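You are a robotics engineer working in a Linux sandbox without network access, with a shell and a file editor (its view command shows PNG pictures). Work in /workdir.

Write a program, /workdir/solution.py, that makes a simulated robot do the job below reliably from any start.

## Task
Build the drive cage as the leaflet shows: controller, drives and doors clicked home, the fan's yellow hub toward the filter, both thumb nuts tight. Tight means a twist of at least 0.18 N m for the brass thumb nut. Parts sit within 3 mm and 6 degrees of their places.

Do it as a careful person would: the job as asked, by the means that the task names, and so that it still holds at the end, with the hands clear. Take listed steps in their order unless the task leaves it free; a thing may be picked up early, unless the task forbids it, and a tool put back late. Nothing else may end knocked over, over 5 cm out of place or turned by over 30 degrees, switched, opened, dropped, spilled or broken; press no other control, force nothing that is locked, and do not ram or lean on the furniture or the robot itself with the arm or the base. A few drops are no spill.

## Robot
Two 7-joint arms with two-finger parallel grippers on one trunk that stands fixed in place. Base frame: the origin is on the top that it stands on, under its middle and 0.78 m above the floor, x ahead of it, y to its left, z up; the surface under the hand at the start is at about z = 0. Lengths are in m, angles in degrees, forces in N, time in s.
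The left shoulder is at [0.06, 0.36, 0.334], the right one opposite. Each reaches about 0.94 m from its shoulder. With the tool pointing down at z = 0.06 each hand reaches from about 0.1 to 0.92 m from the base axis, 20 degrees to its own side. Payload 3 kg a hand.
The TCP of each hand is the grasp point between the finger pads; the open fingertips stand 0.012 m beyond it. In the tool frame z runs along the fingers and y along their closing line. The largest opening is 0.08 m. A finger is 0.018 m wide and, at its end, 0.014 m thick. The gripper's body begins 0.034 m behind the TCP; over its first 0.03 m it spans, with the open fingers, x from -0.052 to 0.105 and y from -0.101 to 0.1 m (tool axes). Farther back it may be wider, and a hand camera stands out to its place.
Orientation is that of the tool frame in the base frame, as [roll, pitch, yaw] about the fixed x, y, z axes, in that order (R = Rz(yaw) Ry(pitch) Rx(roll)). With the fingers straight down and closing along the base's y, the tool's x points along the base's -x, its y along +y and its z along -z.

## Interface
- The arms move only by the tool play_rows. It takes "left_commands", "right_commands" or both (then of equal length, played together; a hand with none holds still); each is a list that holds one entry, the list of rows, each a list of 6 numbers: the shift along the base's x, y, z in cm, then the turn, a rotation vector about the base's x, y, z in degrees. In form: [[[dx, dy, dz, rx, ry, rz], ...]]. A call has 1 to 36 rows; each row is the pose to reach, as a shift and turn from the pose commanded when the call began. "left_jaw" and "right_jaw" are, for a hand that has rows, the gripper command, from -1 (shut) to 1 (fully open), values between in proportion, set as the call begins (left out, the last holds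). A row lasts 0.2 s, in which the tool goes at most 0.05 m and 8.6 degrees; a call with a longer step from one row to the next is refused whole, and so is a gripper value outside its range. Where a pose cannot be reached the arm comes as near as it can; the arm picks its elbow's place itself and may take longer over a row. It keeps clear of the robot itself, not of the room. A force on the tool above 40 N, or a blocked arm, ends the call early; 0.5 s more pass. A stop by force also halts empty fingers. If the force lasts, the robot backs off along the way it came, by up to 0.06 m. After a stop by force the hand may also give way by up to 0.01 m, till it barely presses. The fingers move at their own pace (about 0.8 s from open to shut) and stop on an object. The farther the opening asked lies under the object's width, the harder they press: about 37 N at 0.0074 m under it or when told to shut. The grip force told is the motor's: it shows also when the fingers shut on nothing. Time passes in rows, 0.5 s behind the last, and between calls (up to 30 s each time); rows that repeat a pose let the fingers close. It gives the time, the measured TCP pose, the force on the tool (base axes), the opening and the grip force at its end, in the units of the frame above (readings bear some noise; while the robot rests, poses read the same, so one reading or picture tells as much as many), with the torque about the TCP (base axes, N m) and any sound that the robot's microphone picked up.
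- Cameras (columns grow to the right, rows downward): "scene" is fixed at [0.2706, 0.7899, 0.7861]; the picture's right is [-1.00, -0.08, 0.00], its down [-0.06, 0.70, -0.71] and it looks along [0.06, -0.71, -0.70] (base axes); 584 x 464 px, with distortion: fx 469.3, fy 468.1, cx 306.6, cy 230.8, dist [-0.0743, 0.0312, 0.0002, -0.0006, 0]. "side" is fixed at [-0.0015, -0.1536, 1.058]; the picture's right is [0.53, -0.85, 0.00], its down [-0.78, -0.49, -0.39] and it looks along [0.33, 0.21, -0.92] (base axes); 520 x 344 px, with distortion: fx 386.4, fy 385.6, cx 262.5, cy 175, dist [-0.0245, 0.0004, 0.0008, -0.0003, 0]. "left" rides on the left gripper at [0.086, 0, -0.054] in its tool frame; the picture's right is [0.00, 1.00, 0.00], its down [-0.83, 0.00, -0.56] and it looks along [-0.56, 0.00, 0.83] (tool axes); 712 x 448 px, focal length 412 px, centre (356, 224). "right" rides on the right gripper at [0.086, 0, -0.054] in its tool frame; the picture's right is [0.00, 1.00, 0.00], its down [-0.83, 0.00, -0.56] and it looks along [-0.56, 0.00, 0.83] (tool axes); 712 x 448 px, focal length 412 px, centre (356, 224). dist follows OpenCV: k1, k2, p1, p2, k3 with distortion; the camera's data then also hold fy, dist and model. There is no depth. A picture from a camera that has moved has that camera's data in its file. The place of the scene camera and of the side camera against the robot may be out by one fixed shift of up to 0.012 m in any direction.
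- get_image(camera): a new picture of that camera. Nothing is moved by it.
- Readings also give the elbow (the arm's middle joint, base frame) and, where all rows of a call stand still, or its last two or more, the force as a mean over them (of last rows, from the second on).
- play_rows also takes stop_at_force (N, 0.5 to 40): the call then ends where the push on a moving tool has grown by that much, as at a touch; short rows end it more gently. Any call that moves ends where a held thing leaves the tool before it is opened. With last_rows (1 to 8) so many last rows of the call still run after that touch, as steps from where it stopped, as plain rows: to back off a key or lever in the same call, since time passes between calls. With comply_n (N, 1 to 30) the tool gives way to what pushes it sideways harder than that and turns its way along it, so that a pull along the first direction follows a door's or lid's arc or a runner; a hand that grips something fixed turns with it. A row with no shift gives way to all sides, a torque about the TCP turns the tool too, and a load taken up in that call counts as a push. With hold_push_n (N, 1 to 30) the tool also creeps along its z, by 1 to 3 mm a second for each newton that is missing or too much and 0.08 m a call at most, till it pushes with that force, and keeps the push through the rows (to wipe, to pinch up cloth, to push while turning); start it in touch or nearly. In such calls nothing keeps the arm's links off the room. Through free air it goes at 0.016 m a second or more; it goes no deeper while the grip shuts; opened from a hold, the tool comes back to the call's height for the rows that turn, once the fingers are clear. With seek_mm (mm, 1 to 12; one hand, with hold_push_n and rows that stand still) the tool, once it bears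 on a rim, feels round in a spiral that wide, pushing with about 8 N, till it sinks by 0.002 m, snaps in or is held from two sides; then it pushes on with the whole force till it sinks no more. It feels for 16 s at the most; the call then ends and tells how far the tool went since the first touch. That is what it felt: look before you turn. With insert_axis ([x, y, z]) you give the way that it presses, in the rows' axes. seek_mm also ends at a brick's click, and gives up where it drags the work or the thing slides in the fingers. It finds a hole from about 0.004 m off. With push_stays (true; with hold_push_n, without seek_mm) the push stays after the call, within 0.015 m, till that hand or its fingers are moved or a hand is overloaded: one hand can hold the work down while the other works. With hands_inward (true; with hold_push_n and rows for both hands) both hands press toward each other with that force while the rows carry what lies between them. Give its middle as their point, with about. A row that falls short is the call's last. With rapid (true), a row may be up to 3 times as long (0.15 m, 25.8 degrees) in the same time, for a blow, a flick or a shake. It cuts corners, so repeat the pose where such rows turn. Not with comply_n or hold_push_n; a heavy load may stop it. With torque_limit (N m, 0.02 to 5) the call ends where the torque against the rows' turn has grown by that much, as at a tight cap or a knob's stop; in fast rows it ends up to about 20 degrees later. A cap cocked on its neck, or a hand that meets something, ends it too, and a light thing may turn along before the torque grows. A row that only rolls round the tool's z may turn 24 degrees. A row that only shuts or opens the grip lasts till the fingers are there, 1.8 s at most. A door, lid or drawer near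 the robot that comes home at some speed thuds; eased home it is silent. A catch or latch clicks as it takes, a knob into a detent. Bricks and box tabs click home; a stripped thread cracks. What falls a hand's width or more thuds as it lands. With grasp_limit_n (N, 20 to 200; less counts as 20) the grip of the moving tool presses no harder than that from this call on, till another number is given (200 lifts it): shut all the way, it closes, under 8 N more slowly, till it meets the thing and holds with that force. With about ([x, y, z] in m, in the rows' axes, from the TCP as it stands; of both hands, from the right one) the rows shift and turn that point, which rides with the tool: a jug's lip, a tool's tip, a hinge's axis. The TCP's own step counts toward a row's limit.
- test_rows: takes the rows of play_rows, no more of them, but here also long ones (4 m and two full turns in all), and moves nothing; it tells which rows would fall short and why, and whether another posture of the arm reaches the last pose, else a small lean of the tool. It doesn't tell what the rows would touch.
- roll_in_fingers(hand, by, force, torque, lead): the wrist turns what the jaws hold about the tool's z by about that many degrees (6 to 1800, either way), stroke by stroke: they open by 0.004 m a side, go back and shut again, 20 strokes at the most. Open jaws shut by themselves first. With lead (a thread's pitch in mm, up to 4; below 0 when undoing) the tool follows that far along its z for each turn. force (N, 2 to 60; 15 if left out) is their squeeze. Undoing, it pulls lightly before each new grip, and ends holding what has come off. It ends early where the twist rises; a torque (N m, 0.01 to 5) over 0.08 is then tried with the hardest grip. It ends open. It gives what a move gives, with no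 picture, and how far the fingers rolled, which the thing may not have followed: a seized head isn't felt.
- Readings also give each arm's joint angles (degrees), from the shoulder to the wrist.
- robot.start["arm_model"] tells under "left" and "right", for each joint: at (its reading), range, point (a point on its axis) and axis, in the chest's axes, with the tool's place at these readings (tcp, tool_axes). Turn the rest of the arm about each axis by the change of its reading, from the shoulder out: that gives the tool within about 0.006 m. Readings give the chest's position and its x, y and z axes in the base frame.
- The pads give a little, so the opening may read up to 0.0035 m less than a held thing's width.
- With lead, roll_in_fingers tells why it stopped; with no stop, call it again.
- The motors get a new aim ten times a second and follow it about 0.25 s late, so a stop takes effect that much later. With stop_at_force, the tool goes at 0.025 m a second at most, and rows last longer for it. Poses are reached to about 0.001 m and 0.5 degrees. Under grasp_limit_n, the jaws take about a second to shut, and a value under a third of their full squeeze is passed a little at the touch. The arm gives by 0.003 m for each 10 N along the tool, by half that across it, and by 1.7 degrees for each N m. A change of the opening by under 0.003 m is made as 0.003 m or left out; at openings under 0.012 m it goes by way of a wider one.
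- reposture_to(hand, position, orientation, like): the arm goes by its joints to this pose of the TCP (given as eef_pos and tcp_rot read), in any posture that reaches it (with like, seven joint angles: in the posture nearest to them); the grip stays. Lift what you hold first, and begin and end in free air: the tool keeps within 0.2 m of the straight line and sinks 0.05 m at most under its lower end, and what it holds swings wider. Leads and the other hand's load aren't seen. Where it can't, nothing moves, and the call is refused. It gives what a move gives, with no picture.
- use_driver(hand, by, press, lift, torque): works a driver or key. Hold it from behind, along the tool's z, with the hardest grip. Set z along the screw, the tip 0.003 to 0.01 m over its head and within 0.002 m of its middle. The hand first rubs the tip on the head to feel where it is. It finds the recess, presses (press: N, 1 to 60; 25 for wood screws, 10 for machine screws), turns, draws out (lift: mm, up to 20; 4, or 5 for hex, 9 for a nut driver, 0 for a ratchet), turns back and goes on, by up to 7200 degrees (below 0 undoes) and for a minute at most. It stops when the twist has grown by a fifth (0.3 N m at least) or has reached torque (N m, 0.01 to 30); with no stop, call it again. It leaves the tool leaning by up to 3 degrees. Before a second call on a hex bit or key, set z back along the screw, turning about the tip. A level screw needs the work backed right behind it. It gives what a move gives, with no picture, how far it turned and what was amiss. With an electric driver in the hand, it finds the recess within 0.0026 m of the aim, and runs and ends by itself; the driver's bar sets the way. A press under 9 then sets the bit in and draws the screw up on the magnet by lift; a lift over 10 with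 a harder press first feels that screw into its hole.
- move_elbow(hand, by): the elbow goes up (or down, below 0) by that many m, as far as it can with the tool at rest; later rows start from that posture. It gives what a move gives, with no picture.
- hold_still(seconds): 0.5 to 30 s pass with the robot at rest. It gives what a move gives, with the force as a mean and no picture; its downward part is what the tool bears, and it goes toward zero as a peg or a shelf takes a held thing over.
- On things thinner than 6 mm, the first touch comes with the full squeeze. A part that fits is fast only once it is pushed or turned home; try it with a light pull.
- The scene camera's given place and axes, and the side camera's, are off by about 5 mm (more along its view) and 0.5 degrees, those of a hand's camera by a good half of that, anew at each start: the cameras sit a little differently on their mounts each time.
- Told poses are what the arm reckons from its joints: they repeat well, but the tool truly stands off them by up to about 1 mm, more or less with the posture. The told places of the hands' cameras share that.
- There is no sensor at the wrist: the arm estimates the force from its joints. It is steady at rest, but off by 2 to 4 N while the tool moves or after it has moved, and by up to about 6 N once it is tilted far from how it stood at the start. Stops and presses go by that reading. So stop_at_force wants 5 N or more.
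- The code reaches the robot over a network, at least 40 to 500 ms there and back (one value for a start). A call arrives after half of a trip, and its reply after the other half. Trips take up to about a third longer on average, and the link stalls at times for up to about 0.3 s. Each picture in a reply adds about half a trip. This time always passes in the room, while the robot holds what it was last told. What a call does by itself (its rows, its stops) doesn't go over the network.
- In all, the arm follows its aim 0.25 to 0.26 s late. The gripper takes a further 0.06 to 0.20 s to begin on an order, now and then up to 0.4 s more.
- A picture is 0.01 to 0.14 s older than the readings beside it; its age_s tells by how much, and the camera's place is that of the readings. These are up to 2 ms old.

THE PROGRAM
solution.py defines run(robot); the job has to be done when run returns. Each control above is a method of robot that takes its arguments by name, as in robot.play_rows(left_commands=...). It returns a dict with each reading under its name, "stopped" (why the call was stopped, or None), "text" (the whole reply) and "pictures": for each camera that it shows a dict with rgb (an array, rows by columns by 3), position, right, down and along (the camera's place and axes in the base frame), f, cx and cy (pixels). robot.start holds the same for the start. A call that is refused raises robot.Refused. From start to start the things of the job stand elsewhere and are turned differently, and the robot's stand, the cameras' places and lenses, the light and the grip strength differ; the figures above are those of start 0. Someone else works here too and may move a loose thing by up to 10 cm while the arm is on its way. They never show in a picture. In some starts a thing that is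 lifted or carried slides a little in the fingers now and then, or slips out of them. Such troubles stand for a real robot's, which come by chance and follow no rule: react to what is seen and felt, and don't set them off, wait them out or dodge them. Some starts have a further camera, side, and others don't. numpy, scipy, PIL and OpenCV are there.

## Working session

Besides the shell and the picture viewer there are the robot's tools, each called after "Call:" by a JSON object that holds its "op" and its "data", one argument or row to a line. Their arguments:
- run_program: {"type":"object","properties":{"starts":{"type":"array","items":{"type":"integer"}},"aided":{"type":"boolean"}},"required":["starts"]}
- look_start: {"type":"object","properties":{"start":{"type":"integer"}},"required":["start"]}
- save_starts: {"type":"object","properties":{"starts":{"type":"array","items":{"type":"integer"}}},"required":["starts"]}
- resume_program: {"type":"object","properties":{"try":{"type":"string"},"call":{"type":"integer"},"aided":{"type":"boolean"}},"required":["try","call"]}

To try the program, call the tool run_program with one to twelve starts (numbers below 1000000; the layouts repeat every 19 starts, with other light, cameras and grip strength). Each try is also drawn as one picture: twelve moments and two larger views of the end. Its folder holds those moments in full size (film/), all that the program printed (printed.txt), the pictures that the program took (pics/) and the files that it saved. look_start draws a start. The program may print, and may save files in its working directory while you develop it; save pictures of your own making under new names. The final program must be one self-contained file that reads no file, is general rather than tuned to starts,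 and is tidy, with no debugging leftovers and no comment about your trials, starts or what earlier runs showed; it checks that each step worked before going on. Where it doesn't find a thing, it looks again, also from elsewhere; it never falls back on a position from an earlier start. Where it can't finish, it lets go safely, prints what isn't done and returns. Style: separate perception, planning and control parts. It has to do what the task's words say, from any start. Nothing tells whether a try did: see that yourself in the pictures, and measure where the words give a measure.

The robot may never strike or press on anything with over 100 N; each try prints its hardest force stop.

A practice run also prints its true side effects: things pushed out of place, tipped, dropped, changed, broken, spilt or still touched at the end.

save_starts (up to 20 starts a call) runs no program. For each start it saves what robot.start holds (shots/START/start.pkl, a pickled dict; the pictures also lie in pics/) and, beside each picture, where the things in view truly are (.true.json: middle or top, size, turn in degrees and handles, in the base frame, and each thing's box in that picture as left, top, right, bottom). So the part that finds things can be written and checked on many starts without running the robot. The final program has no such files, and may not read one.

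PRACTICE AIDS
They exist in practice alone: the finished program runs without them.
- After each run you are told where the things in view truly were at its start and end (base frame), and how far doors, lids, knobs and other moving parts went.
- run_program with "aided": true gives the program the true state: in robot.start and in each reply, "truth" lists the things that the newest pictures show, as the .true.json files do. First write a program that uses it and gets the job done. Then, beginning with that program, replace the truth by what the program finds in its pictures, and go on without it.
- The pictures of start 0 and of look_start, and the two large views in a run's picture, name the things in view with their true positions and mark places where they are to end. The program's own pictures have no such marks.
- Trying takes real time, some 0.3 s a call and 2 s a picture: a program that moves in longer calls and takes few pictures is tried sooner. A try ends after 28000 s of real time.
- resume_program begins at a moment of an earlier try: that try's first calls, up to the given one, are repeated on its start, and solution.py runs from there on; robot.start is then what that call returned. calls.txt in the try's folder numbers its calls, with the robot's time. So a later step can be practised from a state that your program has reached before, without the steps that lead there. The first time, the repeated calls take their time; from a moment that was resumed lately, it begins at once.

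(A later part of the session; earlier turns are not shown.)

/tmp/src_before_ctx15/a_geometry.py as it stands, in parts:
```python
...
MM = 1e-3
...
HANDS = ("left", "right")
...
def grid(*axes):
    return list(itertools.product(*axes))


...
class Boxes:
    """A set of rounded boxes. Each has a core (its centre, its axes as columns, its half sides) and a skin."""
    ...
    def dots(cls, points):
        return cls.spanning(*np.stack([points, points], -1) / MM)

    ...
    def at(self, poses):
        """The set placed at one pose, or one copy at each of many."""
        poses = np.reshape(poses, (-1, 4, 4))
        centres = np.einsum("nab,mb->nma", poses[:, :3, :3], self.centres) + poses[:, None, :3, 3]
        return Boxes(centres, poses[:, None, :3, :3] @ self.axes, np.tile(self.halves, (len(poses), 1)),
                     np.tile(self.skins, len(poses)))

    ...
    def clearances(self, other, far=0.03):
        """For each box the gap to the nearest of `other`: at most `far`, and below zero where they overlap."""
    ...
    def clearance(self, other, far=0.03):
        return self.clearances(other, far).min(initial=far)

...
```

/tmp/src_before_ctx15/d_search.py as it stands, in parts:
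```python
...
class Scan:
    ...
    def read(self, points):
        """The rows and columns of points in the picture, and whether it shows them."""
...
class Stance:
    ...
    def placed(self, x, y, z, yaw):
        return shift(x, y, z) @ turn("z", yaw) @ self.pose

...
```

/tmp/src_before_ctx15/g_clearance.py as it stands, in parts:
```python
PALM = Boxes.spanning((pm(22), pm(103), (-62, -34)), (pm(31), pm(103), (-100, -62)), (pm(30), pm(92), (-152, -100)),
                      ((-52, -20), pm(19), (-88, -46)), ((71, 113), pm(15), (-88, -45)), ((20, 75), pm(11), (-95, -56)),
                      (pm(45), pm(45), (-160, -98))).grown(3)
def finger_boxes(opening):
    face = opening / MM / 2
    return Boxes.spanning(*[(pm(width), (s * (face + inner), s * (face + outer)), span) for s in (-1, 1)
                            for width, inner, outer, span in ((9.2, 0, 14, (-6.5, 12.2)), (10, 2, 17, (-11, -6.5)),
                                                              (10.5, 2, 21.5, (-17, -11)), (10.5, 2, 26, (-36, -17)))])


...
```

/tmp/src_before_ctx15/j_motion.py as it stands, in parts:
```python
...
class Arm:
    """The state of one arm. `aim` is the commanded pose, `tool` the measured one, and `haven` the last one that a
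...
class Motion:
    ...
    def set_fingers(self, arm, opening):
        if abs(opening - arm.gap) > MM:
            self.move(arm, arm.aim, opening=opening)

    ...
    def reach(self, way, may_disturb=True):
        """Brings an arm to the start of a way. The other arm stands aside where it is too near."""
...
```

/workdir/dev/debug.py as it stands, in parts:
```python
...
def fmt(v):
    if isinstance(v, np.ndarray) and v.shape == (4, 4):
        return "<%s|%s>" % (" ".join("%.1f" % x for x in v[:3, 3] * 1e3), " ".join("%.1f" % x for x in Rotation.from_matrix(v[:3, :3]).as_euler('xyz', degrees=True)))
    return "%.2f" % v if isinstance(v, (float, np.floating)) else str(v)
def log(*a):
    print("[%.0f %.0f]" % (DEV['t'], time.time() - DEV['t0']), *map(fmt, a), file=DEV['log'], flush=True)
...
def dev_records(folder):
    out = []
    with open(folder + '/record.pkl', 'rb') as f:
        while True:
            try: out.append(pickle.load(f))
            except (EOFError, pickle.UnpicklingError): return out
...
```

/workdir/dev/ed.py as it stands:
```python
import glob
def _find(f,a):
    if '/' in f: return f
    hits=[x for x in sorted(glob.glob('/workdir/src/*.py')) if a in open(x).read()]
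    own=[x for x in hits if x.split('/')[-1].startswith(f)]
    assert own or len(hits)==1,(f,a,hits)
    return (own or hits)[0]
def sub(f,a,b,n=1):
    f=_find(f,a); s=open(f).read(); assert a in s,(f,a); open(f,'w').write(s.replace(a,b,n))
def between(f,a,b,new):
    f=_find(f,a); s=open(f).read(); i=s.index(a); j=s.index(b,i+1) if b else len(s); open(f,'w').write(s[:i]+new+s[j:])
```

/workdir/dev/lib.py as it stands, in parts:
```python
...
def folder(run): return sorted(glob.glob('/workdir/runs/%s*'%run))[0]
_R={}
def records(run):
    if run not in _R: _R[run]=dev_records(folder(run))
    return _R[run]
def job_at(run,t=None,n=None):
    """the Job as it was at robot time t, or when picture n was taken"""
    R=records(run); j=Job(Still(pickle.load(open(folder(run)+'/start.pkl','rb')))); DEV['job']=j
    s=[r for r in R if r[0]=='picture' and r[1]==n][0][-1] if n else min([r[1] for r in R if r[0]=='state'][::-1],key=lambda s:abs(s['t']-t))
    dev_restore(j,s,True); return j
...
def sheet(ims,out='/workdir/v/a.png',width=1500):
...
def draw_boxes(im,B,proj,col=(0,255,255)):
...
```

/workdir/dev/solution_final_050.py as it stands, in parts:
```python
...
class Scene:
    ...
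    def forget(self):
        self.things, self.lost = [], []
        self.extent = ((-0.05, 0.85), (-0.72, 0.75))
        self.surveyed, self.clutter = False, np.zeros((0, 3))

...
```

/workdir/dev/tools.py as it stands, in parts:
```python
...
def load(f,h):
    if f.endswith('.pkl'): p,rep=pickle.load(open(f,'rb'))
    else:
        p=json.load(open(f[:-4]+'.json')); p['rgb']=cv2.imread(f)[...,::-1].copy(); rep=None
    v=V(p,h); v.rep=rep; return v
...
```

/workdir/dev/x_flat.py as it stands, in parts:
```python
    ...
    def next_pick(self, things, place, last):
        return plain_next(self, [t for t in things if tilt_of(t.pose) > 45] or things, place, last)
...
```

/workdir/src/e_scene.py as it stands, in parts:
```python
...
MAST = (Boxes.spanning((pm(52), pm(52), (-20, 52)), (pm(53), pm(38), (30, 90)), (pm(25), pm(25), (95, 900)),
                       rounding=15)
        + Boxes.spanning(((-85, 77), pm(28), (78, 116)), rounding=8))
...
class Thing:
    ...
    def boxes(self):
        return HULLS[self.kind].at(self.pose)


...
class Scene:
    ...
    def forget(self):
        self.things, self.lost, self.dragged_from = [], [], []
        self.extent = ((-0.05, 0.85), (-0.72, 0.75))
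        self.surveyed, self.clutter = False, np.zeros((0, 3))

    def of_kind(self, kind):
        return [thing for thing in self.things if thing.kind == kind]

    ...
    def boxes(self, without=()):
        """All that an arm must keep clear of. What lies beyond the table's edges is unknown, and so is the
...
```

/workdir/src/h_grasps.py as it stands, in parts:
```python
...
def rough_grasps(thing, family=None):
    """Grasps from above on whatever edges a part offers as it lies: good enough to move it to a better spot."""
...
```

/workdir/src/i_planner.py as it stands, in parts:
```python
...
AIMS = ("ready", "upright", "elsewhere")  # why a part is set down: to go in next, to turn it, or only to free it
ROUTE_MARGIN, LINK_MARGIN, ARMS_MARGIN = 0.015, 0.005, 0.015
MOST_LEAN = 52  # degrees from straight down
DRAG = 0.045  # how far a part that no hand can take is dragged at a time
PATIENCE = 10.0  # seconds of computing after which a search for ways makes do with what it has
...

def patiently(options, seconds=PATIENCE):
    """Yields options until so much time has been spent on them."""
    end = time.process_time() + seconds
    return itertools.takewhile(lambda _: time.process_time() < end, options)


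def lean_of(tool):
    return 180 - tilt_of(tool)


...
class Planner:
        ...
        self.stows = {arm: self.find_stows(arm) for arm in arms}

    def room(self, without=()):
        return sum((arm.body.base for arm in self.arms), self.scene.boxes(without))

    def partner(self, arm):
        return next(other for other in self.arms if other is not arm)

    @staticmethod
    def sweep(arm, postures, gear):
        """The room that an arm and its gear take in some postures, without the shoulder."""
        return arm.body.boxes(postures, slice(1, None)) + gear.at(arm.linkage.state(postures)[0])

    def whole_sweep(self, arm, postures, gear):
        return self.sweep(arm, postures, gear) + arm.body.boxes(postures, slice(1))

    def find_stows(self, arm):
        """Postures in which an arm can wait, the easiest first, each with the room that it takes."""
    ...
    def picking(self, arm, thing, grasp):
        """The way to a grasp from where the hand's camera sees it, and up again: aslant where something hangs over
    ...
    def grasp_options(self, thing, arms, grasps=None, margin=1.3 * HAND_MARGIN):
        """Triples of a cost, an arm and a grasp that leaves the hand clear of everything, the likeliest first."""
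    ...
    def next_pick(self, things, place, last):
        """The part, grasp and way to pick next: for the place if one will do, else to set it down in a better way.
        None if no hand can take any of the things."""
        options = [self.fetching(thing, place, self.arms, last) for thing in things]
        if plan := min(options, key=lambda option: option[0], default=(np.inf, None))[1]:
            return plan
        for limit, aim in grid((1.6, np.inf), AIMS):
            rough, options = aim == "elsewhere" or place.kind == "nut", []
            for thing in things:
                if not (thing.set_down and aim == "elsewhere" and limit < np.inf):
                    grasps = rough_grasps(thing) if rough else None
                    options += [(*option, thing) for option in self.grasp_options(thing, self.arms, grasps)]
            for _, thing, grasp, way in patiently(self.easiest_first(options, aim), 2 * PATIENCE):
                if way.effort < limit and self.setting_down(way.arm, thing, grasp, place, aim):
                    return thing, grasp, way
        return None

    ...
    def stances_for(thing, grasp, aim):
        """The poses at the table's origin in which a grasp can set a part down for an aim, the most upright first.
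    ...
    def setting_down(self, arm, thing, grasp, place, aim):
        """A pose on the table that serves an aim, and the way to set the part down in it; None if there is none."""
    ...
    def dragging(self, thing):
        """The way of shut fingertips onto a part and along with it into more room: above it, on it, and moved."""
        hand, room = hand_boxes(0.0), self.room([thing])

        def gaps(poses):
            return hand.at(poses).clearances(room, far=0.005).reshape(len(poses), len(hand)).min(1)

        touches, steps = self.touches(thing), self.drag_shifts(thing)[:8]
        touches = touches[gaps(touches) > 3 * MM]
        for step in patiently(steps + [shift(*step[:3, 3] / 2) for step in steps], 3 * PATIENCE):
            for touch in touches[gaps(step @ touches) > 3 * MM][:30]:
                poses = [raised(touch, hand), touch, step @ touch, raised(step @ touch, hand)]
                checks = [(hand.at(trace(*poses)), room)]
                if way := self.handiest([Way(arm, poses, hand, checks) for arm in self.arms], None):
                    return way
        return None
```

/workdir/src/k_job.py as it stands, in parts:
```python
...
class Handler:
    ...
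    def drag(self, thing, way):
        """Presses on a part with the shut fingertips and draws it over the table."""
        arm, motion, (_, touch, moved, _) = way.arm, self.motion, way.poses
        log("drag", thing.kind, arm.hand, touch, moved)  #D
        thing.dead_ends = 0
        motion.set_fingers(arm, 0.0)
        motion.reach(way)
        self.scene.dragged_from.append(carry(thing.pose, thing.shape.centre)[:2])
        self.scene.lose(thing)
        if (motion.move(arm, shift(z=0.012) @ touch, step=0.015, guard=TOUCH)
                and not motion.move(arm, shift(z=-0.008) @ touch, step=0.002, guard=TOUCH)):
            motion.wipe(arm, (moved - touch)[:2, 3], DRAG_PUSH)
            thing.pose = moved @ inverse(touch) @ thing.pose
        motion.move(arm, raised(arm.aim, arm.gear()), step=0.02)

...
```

```bash
cd /workdir; grep -vE "pic |truth" runs/054_start41/log.txt | awk '/=== fill door -2.00/{f=1} f' | cut -c1-330 | head -50; echo; for r in 036_start3 038_start22 048_start41; do ls runs/$r | tr '\n' ' '; echo; grep -hE "pick door|drag|set down|TROUBLE" runs/$r/log.txt 2>/dev/null | cut -c1-200| tail -22; cat runs/$r/printed.txt | head; done
```

```text
[301 200] === fill door -2.00
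[333 259]  swing right 0.27
[337 260]  swing right 1.55
[337 261] track door 0.98 339 <-0.3 -0.2 -0.0|-0.0 0.1 0.6>
[339 261]  swing right 1.54
[342 262]  swing left 0.28
[344 263]  swing right 3.76
[345 263]  swing right 2.55
[345 264] track door 0.87 275 <-0.1 0.1 -0.1|0.1 -0.1 -0.1>
[345 264] TROUBLE no hand can take it as it lies
[345 264] === fill door -2.00
[348 319] drag door left <174.2 -261.1 30.0|180.0 0.0 15.0> <166.4 -216.8 30.0|180.0 0.0 15.0>
[380 324]  swing right 1.60
[383 325]  swing left 3.55
[385 326]  swing left 1.15
[390 327]    ! play_rows  {'left hand out of reach, approached as far as the arm can': "row 7 (row 7: the arm would meet the robot's body; short by 0.007 m and 0.0 degrees)"} [ 0.1  1.  -0.4] [-0.2 -0.7 -0.1]
[390 327] TROUBLE the left arm fell short
[390 327] === fill door -2.00
[397 328]  swing left 0.17
[398 328]  swing left 0.44
[404 330]  swing right 0.34
[409 331]  swing right 1.81
[409 333] found door 0.79 <173.8 -248.5 12.5|-1.5 34.5 129.2>
[409 333] track door 1.00 348 <-0.6 -0.1 1.2|1.0 0.5 0.7>
[441 394]  swing right 0.25
[446 395]  swing right 0.78
[447 396]  swing right 0.74
[447 396] track door 0.85 271 <0.0 -0.1 -0.3|-0.1 0.0 0.0>
[450 397]  swing right 0.19
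[451 398]  swing right 1.16
[451 398] track door 0.99 341 <-0.6 0.1 -0.4|-0.3 0.0 0.2>
[451 398] TROUBLE no hand can take it as it lies
[451 398] === fill door -2.00
[455 453] drag door left <174.2 -260.9 30.0|180.0 0.0 15.0> <166.4 -216.6 30.0|180.0 0.0 15.0>
[487 458]  swing right 1.60
[490 459]  swing left 3.63
[492 459]  swing left 0.16
[497 461]    ! play_rows  {'left hand out of reach, approached as far as the arm can': "row 7 (row 7: the arm would meet the robot's body; short by 0.007 m and 0.0 degrees)"} [ 0.3 -0.4 -0.1] [ 0.4  0.9 -0.7]
[497 461] TROUBLE the left arm fell short
[497 461] === fill door -2.00
[502 462]  swing left 1.59
[504 462]  swing left 0.54
[509 464]  swing right 0.46
[514 465]  swing right 1.28
[514 467] found door 0.79 <173.7 -248.8 12.1|-1.5 34.8 129.2>
[514 467] track door 1.00 349 <-0.8 -0.1 1.5|1.0 0.2 0.7>
[547 526]  swing right 0.14
[551 528]  swing right 3.45
[553 529]  swing right 2.47
[553 529] track door 0.87 277 <-0.0 0.1 0.1|0.0 -0.0 -0.0>

calls.txt film film.png log.txt pics printed.txt record.pkl solution.py start.pkl 
[200 317] TROUBLE the left arm was stopped: stopped in row 6 (left hand): the held thing left the tool; the commanded pose is now the measured one
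[403 405] TROUBLE the left arm didn't get there: stopped (left hand): the held thing left the tool; the commanded pose is now the measured one
[568 509] TROUBLE the drive can't be found
[599 530] TROUBLE no hand can take it as it lies
[652 811] TROUBLE no hand can take it as it lies
[692 1117] TROUBLE no hand can take it as it lies
[750 1252] TROUBLE no hand can take it as it lies
[791 1394] TROUBLE no hand can take it as it lies
[831 1493] TROUBLE no hand can take it as it lies
[889 1750] TROUBLE no hand can take it as it lies
[947 1949] TROUBLE no hand can take it as it lies
drive: the left arm was stopped: stopped in row 6 (left hand): the held thing left the tool; the commanded pose is now the measured one
drive: the left arm didn't get there: stopped (left hand): the held thing left the tool; the commanded pose is now the measured one
drive: the drive can't be found
drive: no hand can take it as it lies
drive: no hand can take it as it lies
drive: no hand can take it as it lies
drive: no hand can take it as it lies
drive: no hand can take it as it lies
drive: no hand can take it as it lies
drive: no hand can take it as it lies
calls.txt film film.png log.txt pics printed.txt record.pkl solution.py start.pkl 
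[510 591] pick door left <481.2 -280.7 10.8|127.5 -89.9 146.9> hold <11.0 -18.0 13.0|180.0 -80.0 180.0> 0.04
[538 599] set down <450.0 10.0 13.9|0.0 -35.0 90.0>
[553 604] pick door right <450.0 10.0 13.9|0.0 -35.0 90.0> hold <0.0 -18.0 15.0|180.0 15.0 0.0> 0.04
[613 648] pick door left <137.4 -65.7 11.0|-114.1 -89.8 -61.1> hold <3.0 5.1 -0.1|89.9 -0.0 -90.2> 0.04
[650 657] set down <510.0 340.0 11.0|180.0 -90.0 0.0>
[665 663] pick door left <510.0 340.0 11.0|180.0 -90.0 0.0> hold <4.0 -18.0 12.0|180.0 -80.0 180.0> 0.04
[687 670] set down <510.0 340.0 13.9|0.0 -35.0 -150.0>
[702 677] pick door left <510.0 340.0 13.9|0.0 -35.0 -150.0> hold <0.0 -18.0 15.0|180.0 -15.0 180.0> 0.04
[748 723] pick door left <64.4 -89.6 11.1|68.7 -89.8 -21.2> hold <9.0 -29.6 -0.0|-90.1 -0.0 70.2> 0.04
[787 734] set down <510.0 340.0 11.0|30.0 -90.0 0.0>
[802 741] pick door left <510.0 340.0 11.0|30.0 -90.0 0.0> hold <4.0 -18.0 12.0|180.0 -80.0 180.0> 0.04
[824 749] set down <510.0 340.0 13.9|0.0 -35.0 -90.0>
[838 753] pick door left <510.0 340.0 13.9|0.0 -35.0 -90.0> hold <0.0 -18.0 15.0|180.0 -15.0 180.0> 0.04
[895 785] pick door left <173.4 -249.1 13.7|-0.4 34.8 129.8> hold <-6.1 -5.2 20.3|-145.2 0.3 -89.8> 0.02
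[926 794] set down <450.0 10.0 13.9|0.0 35.0 150.0>
[941 798] pick door left <450.0 10.0 13.9|0.0 35.0 150.0> hold <0.0 -18.0 15.0|180.0 15.0 180.0> 0.04
[955 804] pick door left <445.1 12.6 14.4|-0.1 0.1 150.2> hold <-4.0 -18.0 13.0|180.0 0.0 180.0> 0.04
[1328 965] set down <540.0 -290.0 6.5|0.0 0.0 -30.0>
[1360 975] TROUBLE the right arm was stopped: stopped in row 6 (right hand): the held thing left the tool; the commanded pose is now the measured one
nut: the right arm was stopped: stopped in row 6 (right hand): the held thing left the tool; the commanded pose is now the measured one
The drive cage is built.
real time 1058 s, robot 1595 s, 176 pictures
calls.txt film film.png log.txt pics printed.txt record.pkl solution.py start.pkl 
[451 547] pick door left <481.7 -279.7 11.0|-160.1 -89.9 74.9> hold <11.0 -18.0 12.0|180.0 -80.0 180.0> 0.04
[476 558] set down <450.0 10.0 13.9|0.0 -35.0 90.0>
[489 565] pick door right <450.0 10.0 13.9|0.0 -35.0 90.0> hold <1.0 -18.0 15.0|180.0 15.0 0.0> 0.04
[543 619] pick door right <137.8 -65.7 11.0|-96.9 -89.8 -78.3> hold <7.1 -18.3 12.7|-165.6 69.4 13.3> 0.05
[580 631] set down <570.0 -350.0 13.9|0.0 -35.0 -150.0>
[597 638] pick door right <570.0 -350.0 13.9|0.0 -35.0 -150.0> hold <0.0 -18.0 15.0|180.0 15.0 0.0> 0.04
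[645 698] pick door left <174.1 -248.8 13.8|-0.6 34.9 129.8> hold <-4.5 -5.1 4.4|-143.3 16.7 -77.9> 0.04
[692 713] set down <450.0 10.0 13.9|0.0 35.0 150.0>
[705 718] pick door left <450.0 10.0 13.9|0.0 35.0 150.0> hold <0.0 -18.0 15.0|180.0 15.0 180.0> 0.04
[758 768] pick door left <65.0 -89.6 11.1|108.3 -89.9 -60.6> hold <9.0 12.7 -7.7|-86.4 -3.5 43.9> 0.03
[789 780] set down <510.0 340.0 11.0|-60.0 -90.0 0.0>
[804 787] pick door left <510.0 340.0 11.0|-60.0 -90.0 0.0> hold <4.0 -18.0 12.0|180.0 -80.0 180.0> 0.04
[825 796] set down <510.0 340.0 13.9|0.0 -35.0 -90.0>
[837 802] pick door left <510.0 340.0 13.9|0.0 -35.0 -90.0> hold <6.0 -18.0 18.0|180.0 0.0 180.0> 0.04
[848 807] pick door left <510.2 340.6 12.9|-0.5 -36.1 -90.1> hold <0.0 -18.0 15.0|180.0 -15.0 180.0> 0.04
[1180 998] set down <540.0 -290.0 6.5|-0.1 0.2 1.2>
The drive cage is built.
real time 1139 s, robot 1419 s, 168 pictures
```

```bash
cd /workdir; cat > /tmp/a1.py <<'EOF'
exec(open('/workdir/dev/lib.py').read())
j=job_at(sys.argv[1],t=float(sys.argv[2])); P=j.planner
place=j.places[9]
loose=[t for t in j.scene.of_kind('door') if t.place is None]
def trial(name):
    for t in loose:
        t0=time.process_time()
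        g=rough_grasps(t); t1=time.process_time()
        o=P.grasp_options(t,j.arms,g); n=P.grasp_options(t,j.arms); t2=time.process_time()
        print(name,fmt(t.pose),'rough',len(g),'options',len(o),'plain',len(n),'%.1f %.1f'%(t1-t0,t2-t1))
        for lab,opts in (('plain',n),('rough',o)):
          ok=[]
          for k,(c,arm,gr) in enumerate(opts):
            w=P.picking(arm,t,gr)
            if w: ok.append((k,c,arm.hand,w.cost,w.effort,gr.family,lean_of(t.pose@gr.hold),bool(P.stances_for(t,gr,'elsewhere'))))
          print('  ',lab,'pickable',len(ok),'%.1f s'%(time.process_time()-t2))
          for x in ok[:8]: print('     ',*map(fmt,x))
trial('now')
EOF
OMP_NUM_THREADS=1 python3 /tmp/a1.py 054_start41 345
```

```text
now <174.1 -249.1 13.8|-0.2 35.0 130.5> rough 15639 options 180 plain 0 2.7 1.7
   plain pickable 0 0.0 s
   rough pickable 43 18.7 s
      43 3.22 right 2.98 2.56 ('rough', (180, 'level'), 34, 0) 34.00 True
      54 3.30 right 2.99 2.58 ('rough', (180, 'level'), 34, 5) 34.00 True
      55 3.30 right 3.01 2.58 ('rough', (180, 'level'), 34, -5) 34.00 True
      62 3.39 left 2.30 2.09 ('rough', (0, 'level'), 0, 0) 0.00 True
      66 3.43 right 3.09 2.69 ('rough', (180, 'level'), 34, 12) 34.00 True
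      67 3.43 right 3.09 2.65 ('rough', (180, 'level'), 34, -12) 34.00 True
      70 3.47 left 2.47 2.27 ('rough', (0, 'level'), -10, 0) 10.00 True
      71 3.48 left 2.40 2.19 ('rough', (0, 'level'), 0, 5) 0.00 True
now <65.0 -89.4 11.0|154.9 -89.9 -107.1> rough 8407 options 148 plain 0 1.8 0.6
   plain pickable 0 0.0 s
   rough pickable 41 7.5 s
      22 2.80 left 4.04 3.69 ('rough', (0, 'level'), -20, 0) 20.00 True
      34 2.88 left 4.38 3.99 ('rough', (0, 'level'), -20, 5) 20.00 True
      35 2.88 left 4.19 3.83 ('rough', (0, 'level'), -20, -5) 20.00 True
      44 2.95 left 4.43 4.06 ('rough', (0, 'level'), -10, 12) 10.00 True
      49 3.01 left 4.26 3.89 ('rough', (0, 'level'), -20, 12) 20.00 True
      50 3.01 left 4.40 4.03 ('rough', (0, 'level'), -20, -12) 20.00 True
      51 3.01 right 5.28 4.72 ('rough', (180, 'level'), 34, -5) 34.00 True
      60 3.08 left 3.82 3.53 ('rough', (180, 'level'), 20, 5) 20.00 True
```

```bash
cd /workdir; cat > /tmp/e2.py <<'EOF'
exec(open('/workdir/dev/ed.py').read())
between('i_', '''        for limit, aim in grid((1.6, np.inf), AIMS):''', '''    @staticmethod
    def stances_for''', '''        put_off = {aim: [] for aim in AIMS}
        for aim in AIMS:
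            rough = aim == "elsewhere" or place.kind == "nut"
            options = [(*option, thing) for thing in things
                       for option in self.grasp_options(thing, self.arms, rough_grasps(thing) if rough else None)]
            for _, thing, grasp, way in self.easiest_first(options, aim):
                if way.effort > EASY or thing.set_down and aim == "elsewhere":
                    put_off[aim].append((thing, grasp, way))
                elif self.setting_down(way.arm, thing, grasp, place, aim):
                    return thing, grasp, way
        return next(((thing, grasp, way) for aim in AIMS for thing, grasp, way in patiently(put_off[aim])
                     if self.setting_down(way.arm, thing, grasp, place, aim)), None)

    def easiest_first(self, options, aim):
        """Yields the options (cost, arm, grasp, thing) that serve an aim with their ways, by their total cost."""
        solved, end = [], time.process_time() + 3 * PATIENCE
        for cost, arm, grasp, thing in sorted(options, key=lambda option: option[0]):
            if solved and time.process_time() > end:
                break
            while solved and solved[0][0] < cost + 0.8:
                yield solved.pop(0)
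            way = self.stances_for(thing, grasp, aim) and self.picking(arm, thing, grasp)
            if way:
                solved = sorted(solved + [(cost + way.cost, thing, grasp, way)], key=lambda option: option[0])
        yield from patiently(solved)

''')
sub('i_', '''def patiently(options, seconds=PATIENCE):
    """Yields options until so much time has been spent on them."""
    end = time.process_time() + seconds
''', '''def patiently(options):
    """Yields options until too much time has been spent on them."""
    end = time.process_time() + 3 * PATIENCE
''')
sub('i_', "for step in steps], 3 * PATIENCE):", "for step in steps]):")
sub('i_', '''MOST_LEAN = 52''', '''EASY = 1.6  # a way that takes more effort is a last resort
MOST_LEAN = 52''')
sub('i_', '''        touches = touches[gaps(touches) > 3 * MM]
''', '''        for former in self.scene.dragged_by:
            touches = touches[np.linalg.norm((touches - former) * [1, 1, 1, 30], axis=(1, 2)) > 1]
        touches = touches[gaps(touches) > 3 * MM]
''')
sub('i_', '''        """The way of shut fingertips onto a part and along with it into more room: above it, on it, and moved."""
''', '''        """The way of shut fingertips onto a part and along with it into more room: above it, on it, and moved.
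        A touch that has been tried isn't tried again."""
''')
sub('e_scene', '''        self.things, self.lost, self.dragged_from = [], [], []
''', '''        self.things, self.lost = [], []
        self.dragged_from, self.dragged_by = [], []  # the middles of parts that were dragged, and the touches on them
''')
sub('k_', '''        motion.set_fingers(arm, 0.0)
        motion.reach(way)
        self.scene.dragged_from''', '''        self.scene.dragged_by.append(touch)
        motion.set_fingers(arm, 0.0)
        motion.reach(way)
        self.scene.dragged_from''')
EOF
python3 /tmp/e2.py; grep -n "patiently\|PATIENCE" src/*.py; cat > /tmp/a2.py <<'EOF'
exec(open('/workdir/dev/lib.py').read())
j=job_at(sys.argv[1],t=float(sys.argv[2])); P=j.planner
if len(sys.argv)>3: PATIENCE=float(sys.argv[3])
place=j.places[9]
loose=[t for t in j.scene.of_kind('door') if t.place is None]
for sub in ([loose[0]],[loose[1]],loose):
    t0=time.process_time(); plan=P.next_pick(sub,place,None)
    if plan:
        t,g,w=plan; o=P.partner(w.arm).body.base+MAST
        print(fmt(t.pose),w.arm.hand,g.family,fmt(w.cost),fmt(w.effort),'palm',PALM.at(w.poses).clearance(o,.06)*1e3,'wrist',w.arm.body.boxes(w.postures,slice(3,None)).clearance(o,.06)*1e3,'%.0f s'%(time.process_time()-t0))
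    else: print('none')
EOF
OMP_NUM_THREADS=1 python3 /tmp/a2.py 054_start41 345 &
OMP_NUM_THREADS=1 python3 /tmp/a2.py 054_start41 345 3 | sed 's/^/slow /'; wait
```

```text
src/i_planner.py:18:PATIENCE = 10.0  # seconds of computing after which a search for ways makes do with what it has
src/i_planner.py:53:def patiently(options):
src/i_planner.py:55:    end = time.process_time() + 3 * PATIENCE
src/i_planner.py:385:        return next(((thing, grasp, way) for aim in AIMS for thing, grasp, way in patiently(put_off[aim])
src/i_planner.py:390:        solved, end = [], time.process_time() + 3 * PATIENCE
src/i_planner.py:399:        yield from patiently(solved)
src/i_planner.py:443:        best, tolerated, end = (np.inf, None), 2.2, time.process_time() + PATIENCE
src/i_planner.py:525:        for step in patiently(steps + [shift(*step[:3, 3] / 2) for step in steps]):
slow <174.1 -249.1 13.8|-0.2 35.0 130.5> left ('rough', (0, 'level'), -20, 0) 1.67 1.44 palm 23.377460606194425 wrist 31.171339855606703 15 s
slow <65.0 -89.4 11.0|154.9 -89.9 -107.1> left ('rough', (180, 'level'), 46, 5) 1.58 1.33 palm 28.03114864695089 wrist 29.383374780746625 11 s
slow <174.1 -249.1 13.8|-0.2 35.0 130.5> left ('rough', (0, 'level'), 0, 0) 2.30 2.09 palm 14.301814723412763 wrist 16.306018432619656 16 s
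<174.1 -249.1 13.8|-0.2 35.0 130.5> left ('rough', (0, 'level'), -20, 0) 1.67 1.44 palm 23.377460606194425 wrist 31.171339855606703 24 s
<65.0 -89.4 11.0|154.9 -89.9 -107.1> left ('rough', (180, 'level'), 46, 5) 1.58 1.33 palm 28.03114864695089 wrist 29.383374780746625 10 s
<65.0 -89.4 11.0|154.9 -89.9 -107.1> left ('rough', (180, 'level'), 46, 5) 1.58 1.33 palm 28.03114864695089 wrist 29.383374780746625 32 s
```

```bash
cd /workdir; cat > /tmp/a3.py <<'EOF'
exec(open('/workdir/dev/lib.py').read())
import re
# clearances of palm and wrist to the robot's body where it fell short, and the least ones that it did reach
for f in sorted(glob.glob('/workdir/runs/0[345]*/log.txt')):
    run=f.split('/')[-2]; txt=open(f).read()
    ts=[(float(m.group(1)),m.group(2)) for m in re.finditer(r"\[(\d+) \d+\]    ! play_rows  \{'(\w+) hand out of reach[^\n]*robot's body",txt)]
    if not ts or not os.path.exists(f.replace('log.txt','record.pkl')): continue
    try: S=[r[1] for r in records(run) if r[0]=='state']; j=job_at(run,t=ts[0][0])
    except Exception as e: print(run,'skip',repr(e)[:60]); _R.clear(); continue
    for t,hand in ts[:3]:
        s=min([x for x in S if x['t']>t-0.51],key=lambda x:x['t']); a=j.arms[HANDS.index(hand)]; d=s['arms'][HANDS.index(hand)]; o=j.planner.partner(a)
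        print(run,t,hand,fmt(d['tool']),*['%s %s'%(n,np.round([b.clearance(r,.08)*1e3 for r in (o.body.base,MAST,a.body.base)])) for n,b in (('palm',PALM.at(d['tool'])),('fing',finger_boxes(d['gap']).at(d['tool'])),('wrist',a.body.boxes(d['q'],slice(3,None))))])
    _R.clear()
EOF
OMP_NUM_THREADS=1 timeout 500 python3 /tmp/a3.py 2>&1 | cut -c1-220 | tail -40
```

```text
032_start9 2284.0 right <457.3 -190.9 108.5|179.9 -9.9 28.7> palm [80. 80. 80.] fing [80. 80. 80.] wrist [80.  8. 80.]
036_start13 399.0 left <209.6 -258.9 88.6|179.8 -23.9 149.3> palm [26. 80. 80.] fing [55. 80. 80.] wrist [24. 80. 80.]
037_start14 885.0 right <243.7 317.3 87.3|-179.9 20.0 -80.4> palm [24. 80. 80.] fing [58. 80. 80.] wrist [48. 69. 80.]
037_start14 1137.0 right <244.9 309.6 102.4|180.0 9.9 -81.0> palm [23. 80. 80.] fing [62. 80. 80.] wrist [32. 62. 80.]
037_start18 1229.0 left <266.4 -347.6 89.7|180.0 -0.2 174.6> palm [27. 80. 80.] fing [80. 80. 80.] wrist [-0. 79. 80.]
038_start34 770.0 right <255.0 340.3 108.7|-179.9 -0.2 -115.2> palm [23. 80. 80.] fing [67. 80. 80.] wrist [24. 80. 80.]
039_start40 424.0 right <224.9 322.2 62.9|-180.0 20.3 -68.3> palm [21. 80. 80.] fing [33. 80. 80.] wrist [63. 80. 80.]
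039_start40 1164.0 left <187.7 -246.3 56.3|180.0 0.0 -1.5> palm [26. 80. 80.] fing [38. 80. 80.] wrist [42. 15. 80.]
039_start47 2426.0 right <255.6 -24.1 230.0|-178.5 73.4 -148.4> palm [80. 49. 80.] fing [80. 80. 80.] wrist [ 80. -34.  74.]
041_start42 353.0 right <241.4 279.0 20.6|-180.0 0.0 -134.9> palm [13. 80. 80.] fing [78. 80. 80.] wrist [71. 80. 80.]
043_start21 1053.0 left <187.0 -246.8 56.4|180.0 -0.1 -1.4> palm [26. 80. 80.] fing [38. 80. 80.] wrist [42. 13. 80.]
044_start32 437.0 left <208.5 -257.5 87.1|179.9 -24.0 148.9> palm [24. 80. 80.] fing [54. 80. 80.] wrist [46. 80. 80.]
051_start70 644.0 left <208.8 -258.5 86.8|-179.8 -23.9 148.9> palm [24. 80. 80.] fing [54. 80. 80.] wrist [37. 80. 80.]
051_start70 674.0 left <196.4 -250.8 75.9|179.8 -44.2 148.9> palm [22. 80. 80.] fing [41. 80. 80.] wrist [56. 80. 80.]
054_start41 390.0 left <174.2 -261.6 107.4|179.9 0.0 15.1> palm [24. 80. 80.] fing [50. 80. 80.] wrist [22. 59. 80.]
054_start41 497.0 left <174.2 -261.0 107.7|-180.0 0.0 15.1> palm [24. 80. 80.] fing [51. 80. 80.] wrist [23. 61. 80.]
054_start60 555.0 left <175.0 -261.6 108.4|-179.9 0.0 14.8> palm [24. 80. 80.] fing [52. 80. 80.] wrist [23. 62. 80.]
054_start60 664.0 left <174.3 -261.7 106.8|-179.9 0.0 14.9> palm [24. 80. 80.] fing [50. 80. 80.] wrist [23. 62. 80.]
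```

```bash
cd /workdir; cat > /tmp/a4.py <<'EOF'
exec(open('/workdir/dev/lib.py').read())
import re
out=[]
for f in sorted(glob.glob('/workdir/runs/0[345]*/log.txt')):
    run=f.split('/')[-2]; txt=open(f).read()
    if int(run[:3])<36 or not os.path.exists(f.replace('log.txt','record.pkl')): continue
    ts=[float(m.group(1)) for m in re.finditer(r"\[(\d+) \d+\]    ! play_rows  \{'(\w+) hand out of reach[^\n]*robot's body",txt)]
    try:
        S=[r[1] for r in dev_records(folder(run)) if r[0]=='state']; st=pickle.load(open(folder(run)+'/start.pkl','rb')); arms=[Arm(h,st) for h in HANDS]
    except Exception as e: print(run,'skip',repr(e)[:60]); continue
    for k,a in enumerate(arms):
        T=np.array([s['arms'][k]['tool'] for s in S]); Q=np.array([s['arms'][k]['q'] for s in S]); o=arms[1-k]
        for name,room in (('other',o.body.base),('mast',MAST),('own',a.body.base)):
            c=PALM.at(T).clearances(room,far=.06).reshape(len(T),-1).min(1)
            w=np.min([b.clearances(room,.06) for b in a.body.placed(Q,slice(3,None))],axis=0)
            for part,v in (('palm',c),('wrist',w)):
                for i in np.flatnonzero(v<.034):
                    out.append((part,name,run,a.hand,S[i]['t'],v[i]*1e3,any(abs(S[i]['t']-t)<1 for t in ts),T[i],Q[i]))
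pickle.dump(out,open('/tmp/near.pkl','wb'))
for part,name in grid(('palm','wrist'),('other','mast','own')):
    sel=sorted([o for o in out if o[:2]==(part,name)],key=lambda o:o[5]); print(part,name,len(sel)); seen=set(); n=0
    for o in sel:
        key=(o[2],round(o[4]/40))
        if key in seen: continue
        seen.add(key); n+=1
        if n<=(22 if (part,name)==('palm','other') else 7): print('   ',o[2],o[3],'%.0f'%o[4],'%.0f mm'%o[5],'STOP' if o[6] else '',fmt(o[7]))
EOF
OMP_NUM_THREADS=1 timeout 560 python3 /tmp/a4.py 2>&1 | cut -c1-200 | tail -80
```

```text
palm other 268
    044_start52 left 821 3 mm  <46.0 -156.1 20.0|-180.0 -45.9 -170.4>
    044_start52 left 819 3 mm  <46.0 -156.1 20.1|-179.9 -45.9 -170.4>
    048_start38 left 696 6 mm  <221.8 -288.3 15.6|-179.9 10.0 61.2>
    049_start57 left 584 7 mm  <223.3 -287.9 15.9|179.9 10.0 60.9>
    049_start61 left 763 11 mm  <185.2 -146.7 20.7|179.9 -34.1 127.7>
    038_start33 left 856 13 mm  <68.1 -164.8 17.4|180.0 -9.8 117.0>
    041_start42 right 353 13 mm STOP <241.4 279.0 20.6|-180.0 0.0 -134.9>
    039_start40 left 1190 14 mm  <187.0 -238.1 19.1|179.9 19.8 -13.2>
    048_start59 left 960 14 mm  <187.8 -237.4 20.2|-179.8 20.0 -13.5>
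    049_start44 left 657 14 mm  <206.5 -211.1 14.9|179.9 10.1 -90.0>
    038_start22 left 921 14 mm  <172.9 -241.0 33.8|-179.9 0.2 40.0>
    043_start21 left 1077 16 mm  <186.9 -245.7 13.9|179.7 10.1 -1.5>
    037_start14 right 1163 17 mm  <241.7 327.0 59.2|-179.7 34.0 -81.6>
    037_start14 left 1460 17 mm  <219.8 -251.2 201.1|179.9 0.6 -45.8>
    044_start52 left 399 18 mm  <219.9 -249.6 201.7|-179.9 0.7 -45.5>
    049_start62 left 386 18 mm  <217.1 -243.6 201.6|180.0 0.9 -66.8>
    038_start33 left 425 19 mm  <220.7 -250.1 201.9|180.0 0.9 -46.1>
    039_start40 right 409 19 mm  <228.0 274.2 189.4|179.8 0.9 -83.4>
    043_start24 left 437 19 mm  <216.5 -242.2 201.2|179.9 0.8 -66.6>
    037_start14 left 1546 19 mm  <222.5 -251.3 207.1|-179.9 0.7 -45.7>
    044_start32 left 472 19 mm  <193.6 -248.7 73.2|180.0 -43.9 148.8>
    037_start14 left 1515 20 mm  <223.6 -250.7 205.2|179.9 0.9 -45.4>
palm mast 265
    036_start11 left 724 2 mm  <121.2 -73.6 42.0|-179.7 10.1 11.5>
    048_start58 left 845 2 mm  <187.4 37.5 38.6|180.0 -0.1 84.9>
    039_start47 left 1964 2 mm  <135.0 -20.4 24.8|179.9 0.0 -157.3>
    044_start28 right 810 3 mm  <126.0 -110.1 20.2|-179.9 -20.1 -86.4>
    049_start66 right 980 3 mm  <135.8 -20.8 24.6|-180.0 0.0 -157.1>
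    049_start66 right 982 3 mm  <135.8 -20.8 24.6|179.9 0.0 -157.1>
    044_start52 left 819 3 mm  <46.0 -156.1 20.1|-179.9 -45.9 -170.4>
palm own 356
    037_start15 left 547 7 mm  <185.7 336.6 321.6|-179.9 -24.0 -140.0>
    040_start42 left 301 8 mm  <216.5 349.2 349.4|-179.9 -9.2 110.1>
    037_start18 right 1828 10 mm  <219.1 -347.9 274.7|179.9 -24.3 -170.1>
    037_start16 left 752 10 mm  <219.9 372.6 272.8|-179.9 -24.2 170.1>
    041_start42 left 370 10 mm  <154.4 213.3 349.7|-179.9 -9.3 -140.1>
    037_start16 left 460 10 mm  <220.0 372.8 272.5|179.9 -24.4 170.1>
    037_start16 left 1064 10 mm  <220.2 372.0 272.8|179.9 -24.3 170.2>
wrist other 204
    037_start18 left 1226 -0 mm  <266.1 -347.5 128.2|180.0 -0.2 174.6>
    037_start17 right 124 7 mm  <237.4 345.0 188.9|177.0 10.2 -0.7>
    037_start14 right 207 11 mm  <290.4 113.0 236.8|-177.9 -74.2 -92.4>
    039_start37 left 483 11 mm  <265.7 -348.1 200.1|-179.9 0.2 -5.5>
    036_start11 left 1221 11 mm  <271.5 -323.1 29.1|179.9 -0.4 12.8>
    039_start37 left 542 12 mm  <251.9 -346.3 97.9|179.9 -12.2 174.9>
    036_start11 left 1218 13 mm  <272.0 -323.1 68.8|180.0 0.1 12.8>
wrist mast 692
    038_start33 left 860 -64 mm  <67.6 -164.9 207.2|180.0 -9.8 117.0>
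    043_start20 left 682 -55 mm  <143.7 -99.3 197.1|179.8 10.3 171.5>
    038_start22 left 787 -51 mm  <86.7 -109.3 209.9|-179.9 -20.1 137.6>
    036_start9 left 827 -50 mm  <133.9 -103.0 203.6|180.0 -0.1 88.8>
    039_start47 left 1827 -50 mm  <134.0 -101.9 204.2|179.9 -0.1 88.5>
    036_start9 left 811 -50 mm  <133.8 -103.7 199.9|-179.9 0.1 88.3>
    039_start46 left 889 -50 mm  <154.2 -92.4 197.0|180.0 -10.2 13.4>
wrist own 13
    049_start65 right 759 7 mm  <151.1 -72.5 197.3|179.9 10.0 -150.0>
    036_start9 left 1037 11 mm  <222.1 82.5 219.3|179.6 15.2 89.9>
    044_start50 left 790 24 mm  <389.3 271.2 129.9|180.0 -20.1 30.1>
    049_start61 right 1020 34 mm  <368.6 -320.5 132.2|-179.9 0.1 -22.2>
    043_start23 right 1124 34 mm  <369.0 -319.6 132.5|179.9 -0.1 -21.5>
```

```bash
cd /workdir; cat > /tmp/a5.py <<'EOF'
exec(open('/workdir/dev/lib.py').read())
out=pickle.load(open('/tmp/near.pkl','rb'))
sel=sorted([o for o in out if o[:2]==('wrist','mast') and o[5]<0],key=lambda o:o[5]); print(len(sel))
for o in sel[::max(1,len(sel)//14)]:
    st=pickle.load(open(folder(o[2])+'/start.pkl','rb')); a=Arm(o[3],st)
    zs=np.arange(.1,.92,.02); probes=Boxes.dots(np.c_[0*zs,0*zs,zs])
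    g=np.array([probes.clearances(b,.2) for b in a.body.placed(o[8][None],slice(None))])
    l,k=np.unravel_index(g.argmin(),g.shape)
    print(o[2],o[3],'%.0f %.0f mm'%o[4:6],fmt(o[7]),'link',l,'z %.2f axis gap %.0f'%(zs[k],g.min()*1e3),np.round(o[8]))
EOF
OMP_NUM_THREADS=1 python3 /tmp/a5.py | cut -c1-220
```

```text
251
038_start33 left 860 -64 mm <67.6 -164.9 207.2|180.0 -9.8 117.0> link 4 z 0.52 axis gap -37 [ 45.  14.  44. 124.  -6.  55.  30.]
039_start39 left 2483 -43 mm <126.4 -204.3 204.3|179.9 25.0 89.8> link 4 z 0.38 axis gap -18 [ 50.  10.  31. 140.  -7.   8.  -3.]
039_start47 right 2447 -42 mm <255.8 -24.3 288.8|-178.5 73.4 -148.4> link 4 z 0.28 axis gap -12 [ 12. -95. 106. 167. 122.  18. -16.]
039_start39 left 2365 -42 mm <125.2 -212.9 205.0|179.7 24.8 90.0> link 4 z 0.40 axis gap -16 [ 54.  10.  28. 138.  -8.   9.  -1.]
039_start47 left 1962 -37 mm <135.1 -20.4 24.7|179.9 0.0 -157.3> link 4 z 0.22 axis gap -6 [ 80.  19.  -1. 156.   2.   6. 100.]
039_start39 left 2475 -34 mm <125.3 -213.4 39.9|179.9 25.0 89.7> link 4 z 0.38 axis gap -8 [ 78.  35.   2. 132. -17. -12.   6.]
036_start9 left 1155 -32 mm <136.0 -20.7 80.1|179.9 -0.1 -157.2> link 4 z 0.28 axis gap 2 [ 69.   7.   8. 158.  -4.  15. 104.]
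039_start39 left 2380 -30 mm <133.1 -168.6 25.2|179.8 24.9 90.0> link 4 z 0.36 axis gap -3 [ 79.  34.  -2. 139. -19. -19.   7.]
039_start43 left 797 -25 mm <176.7 -101.5 91.2|179.8 -10.0 -20.0> link 4 z 0.36 axis gap 3 [  88.   15.  -12.  145.  -19.   16. -106.]
039_start43 left 806 -23 mm <185.7 -105.3 221.2|179.8 -10.0 -19.5> link 4 z 0.46 axis gap 4 [  83.   -4.   -7.  143.  -15.   36. -112.]
039_start37 left 864 -21 mm <160.9 -49.2 14.4|-180.0 0.0 28.6> link 4 z 0.20 axis gap 6 [ 76.  23.   0. 149.   0.   8. -76.]
036_start9 left 1148 -19 mm <167.3 -59.6 207.7|-170.4 -0.5 -173.7> link 4 z 0.38 axis gap 9 [ 74. -11.   2. 155.   5.  26.  78.]
038_start22 left 916 -13 mm <172.7 -240.8 88.6|-179.9 0.2 40.0> link 4 z 0.44 axis gap 24 [ 72.  32.   8. 114.  -6.  35. -56.]
043_start23 left 1354 -8 mm <197.1 -66.7 205.4|180.0 7.8 179.9> link 4 z 0.44 axis gap 20 [ 79.  -6.  -5. 147. -13.  37.  84.]
043_start21 left 1044 -4 mm <187.6 -246.0 199.7|180.0 -0.1 -1.4> link 4 z 0.52 axis gap 22 [ 63.  22.  16. 111.  -8.  49. -98.]
```

View /workdir/start0/pics/000_side.png

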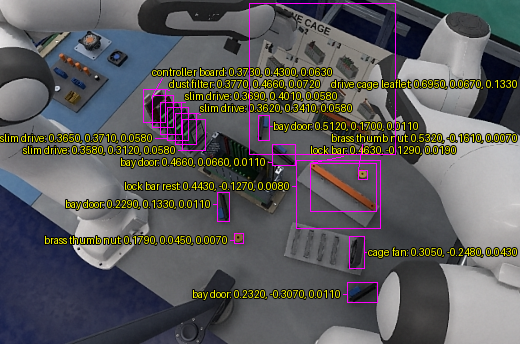

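View /workdir/start0/pics/000_scene.png

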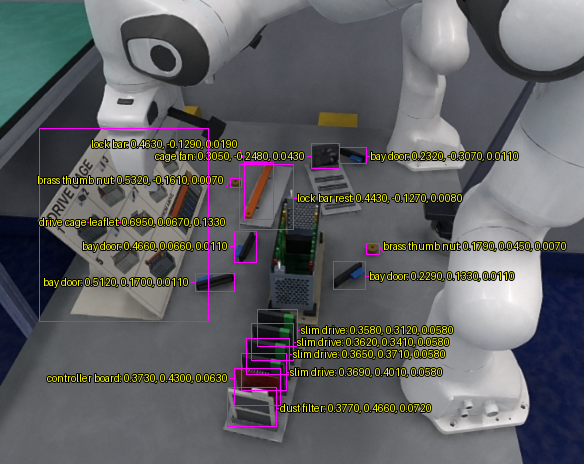

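```bash
cd /workdir; cat > /tmp/a6.py <<'EOF'
exec(open('/workdir/dev/lib.py').read())
out=pickle.load(open('/tmp/near.pkl','rb'))
from collections import defaultdict
m=defaultdict(lambda:99)
for o in out:
    if o[:2]==('wrist','mast'): m[o[2][:3],o[3]]=min(m[o[2][:3],o[3]],o[5])
print({k:round(v) for k,v in sorted(m.items())})
st=pickle.load(open(folder('054_start41')+'/start.pkl','rb')); ims=[]
for cam in ('scene','side'):
    if cam not in st['pictures']: continue
    d=st['pictures'][cam]; im=np.ascontiguousarray(np.asarray(d['rgb'],np.uint8)[...,::-1]); im=cv2.resize(im,None,fx=1.3,fy=1.3)
    R=np.array([d['right'],d['down'],d['along']]); 
    def proj(X):
        l=(X-d['position'])@R.T; return (l[:,:2]/l[:,2:]*d['f']+[d['cx'],d['cy']])*1.3, l[:,2]>.05
    for h in HANDS:
        a=Arm(h,st); B=a.body.boxes(a.q,slice(4,5)); B=Boxes(B.centres,B.axes,B.halves+B.skins[:,None],B.skins*0); draw_boxes(im,B,proj,(0,0,255))
    ims.append(im)
sheet(ims)
EOF
OMP_NUM_THREADS=1 python3 /tmp/a6.py; for r in 039 043 044; do grep -h "inward =" runs/${r}_start*/solution.py | sort | uniq -c; done
```

```text
{('036', 'left'): -50, ('036', 'right'): 15, ('037', 'left'): -21, ('037', 'right'): 13, ('038', 'left'): -64, ('038', 'right'): 30, ('039', 'left'): -50, ('039', 'right'): -43, ('040', 'right'): 32, ('041', 'right'): 34, ('043', 'left'): -55, ('043', 'right'): 28, ('044', 'left'): 28, ('044', 'right'): 24, ('048', 'left'): 15, ('048', 'right'): 18, ('049', 'left'): 17, ('049', 'right'): 12, ('051', 'right'): 31, ('052', 'left'): 33, ('052', 'right'): 31, ('054', 'right'): 15}
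      7         inward = -axes[5] * np.sign(points[0, 1])  # the arms are mirror images, and each forearm bulges inward
```

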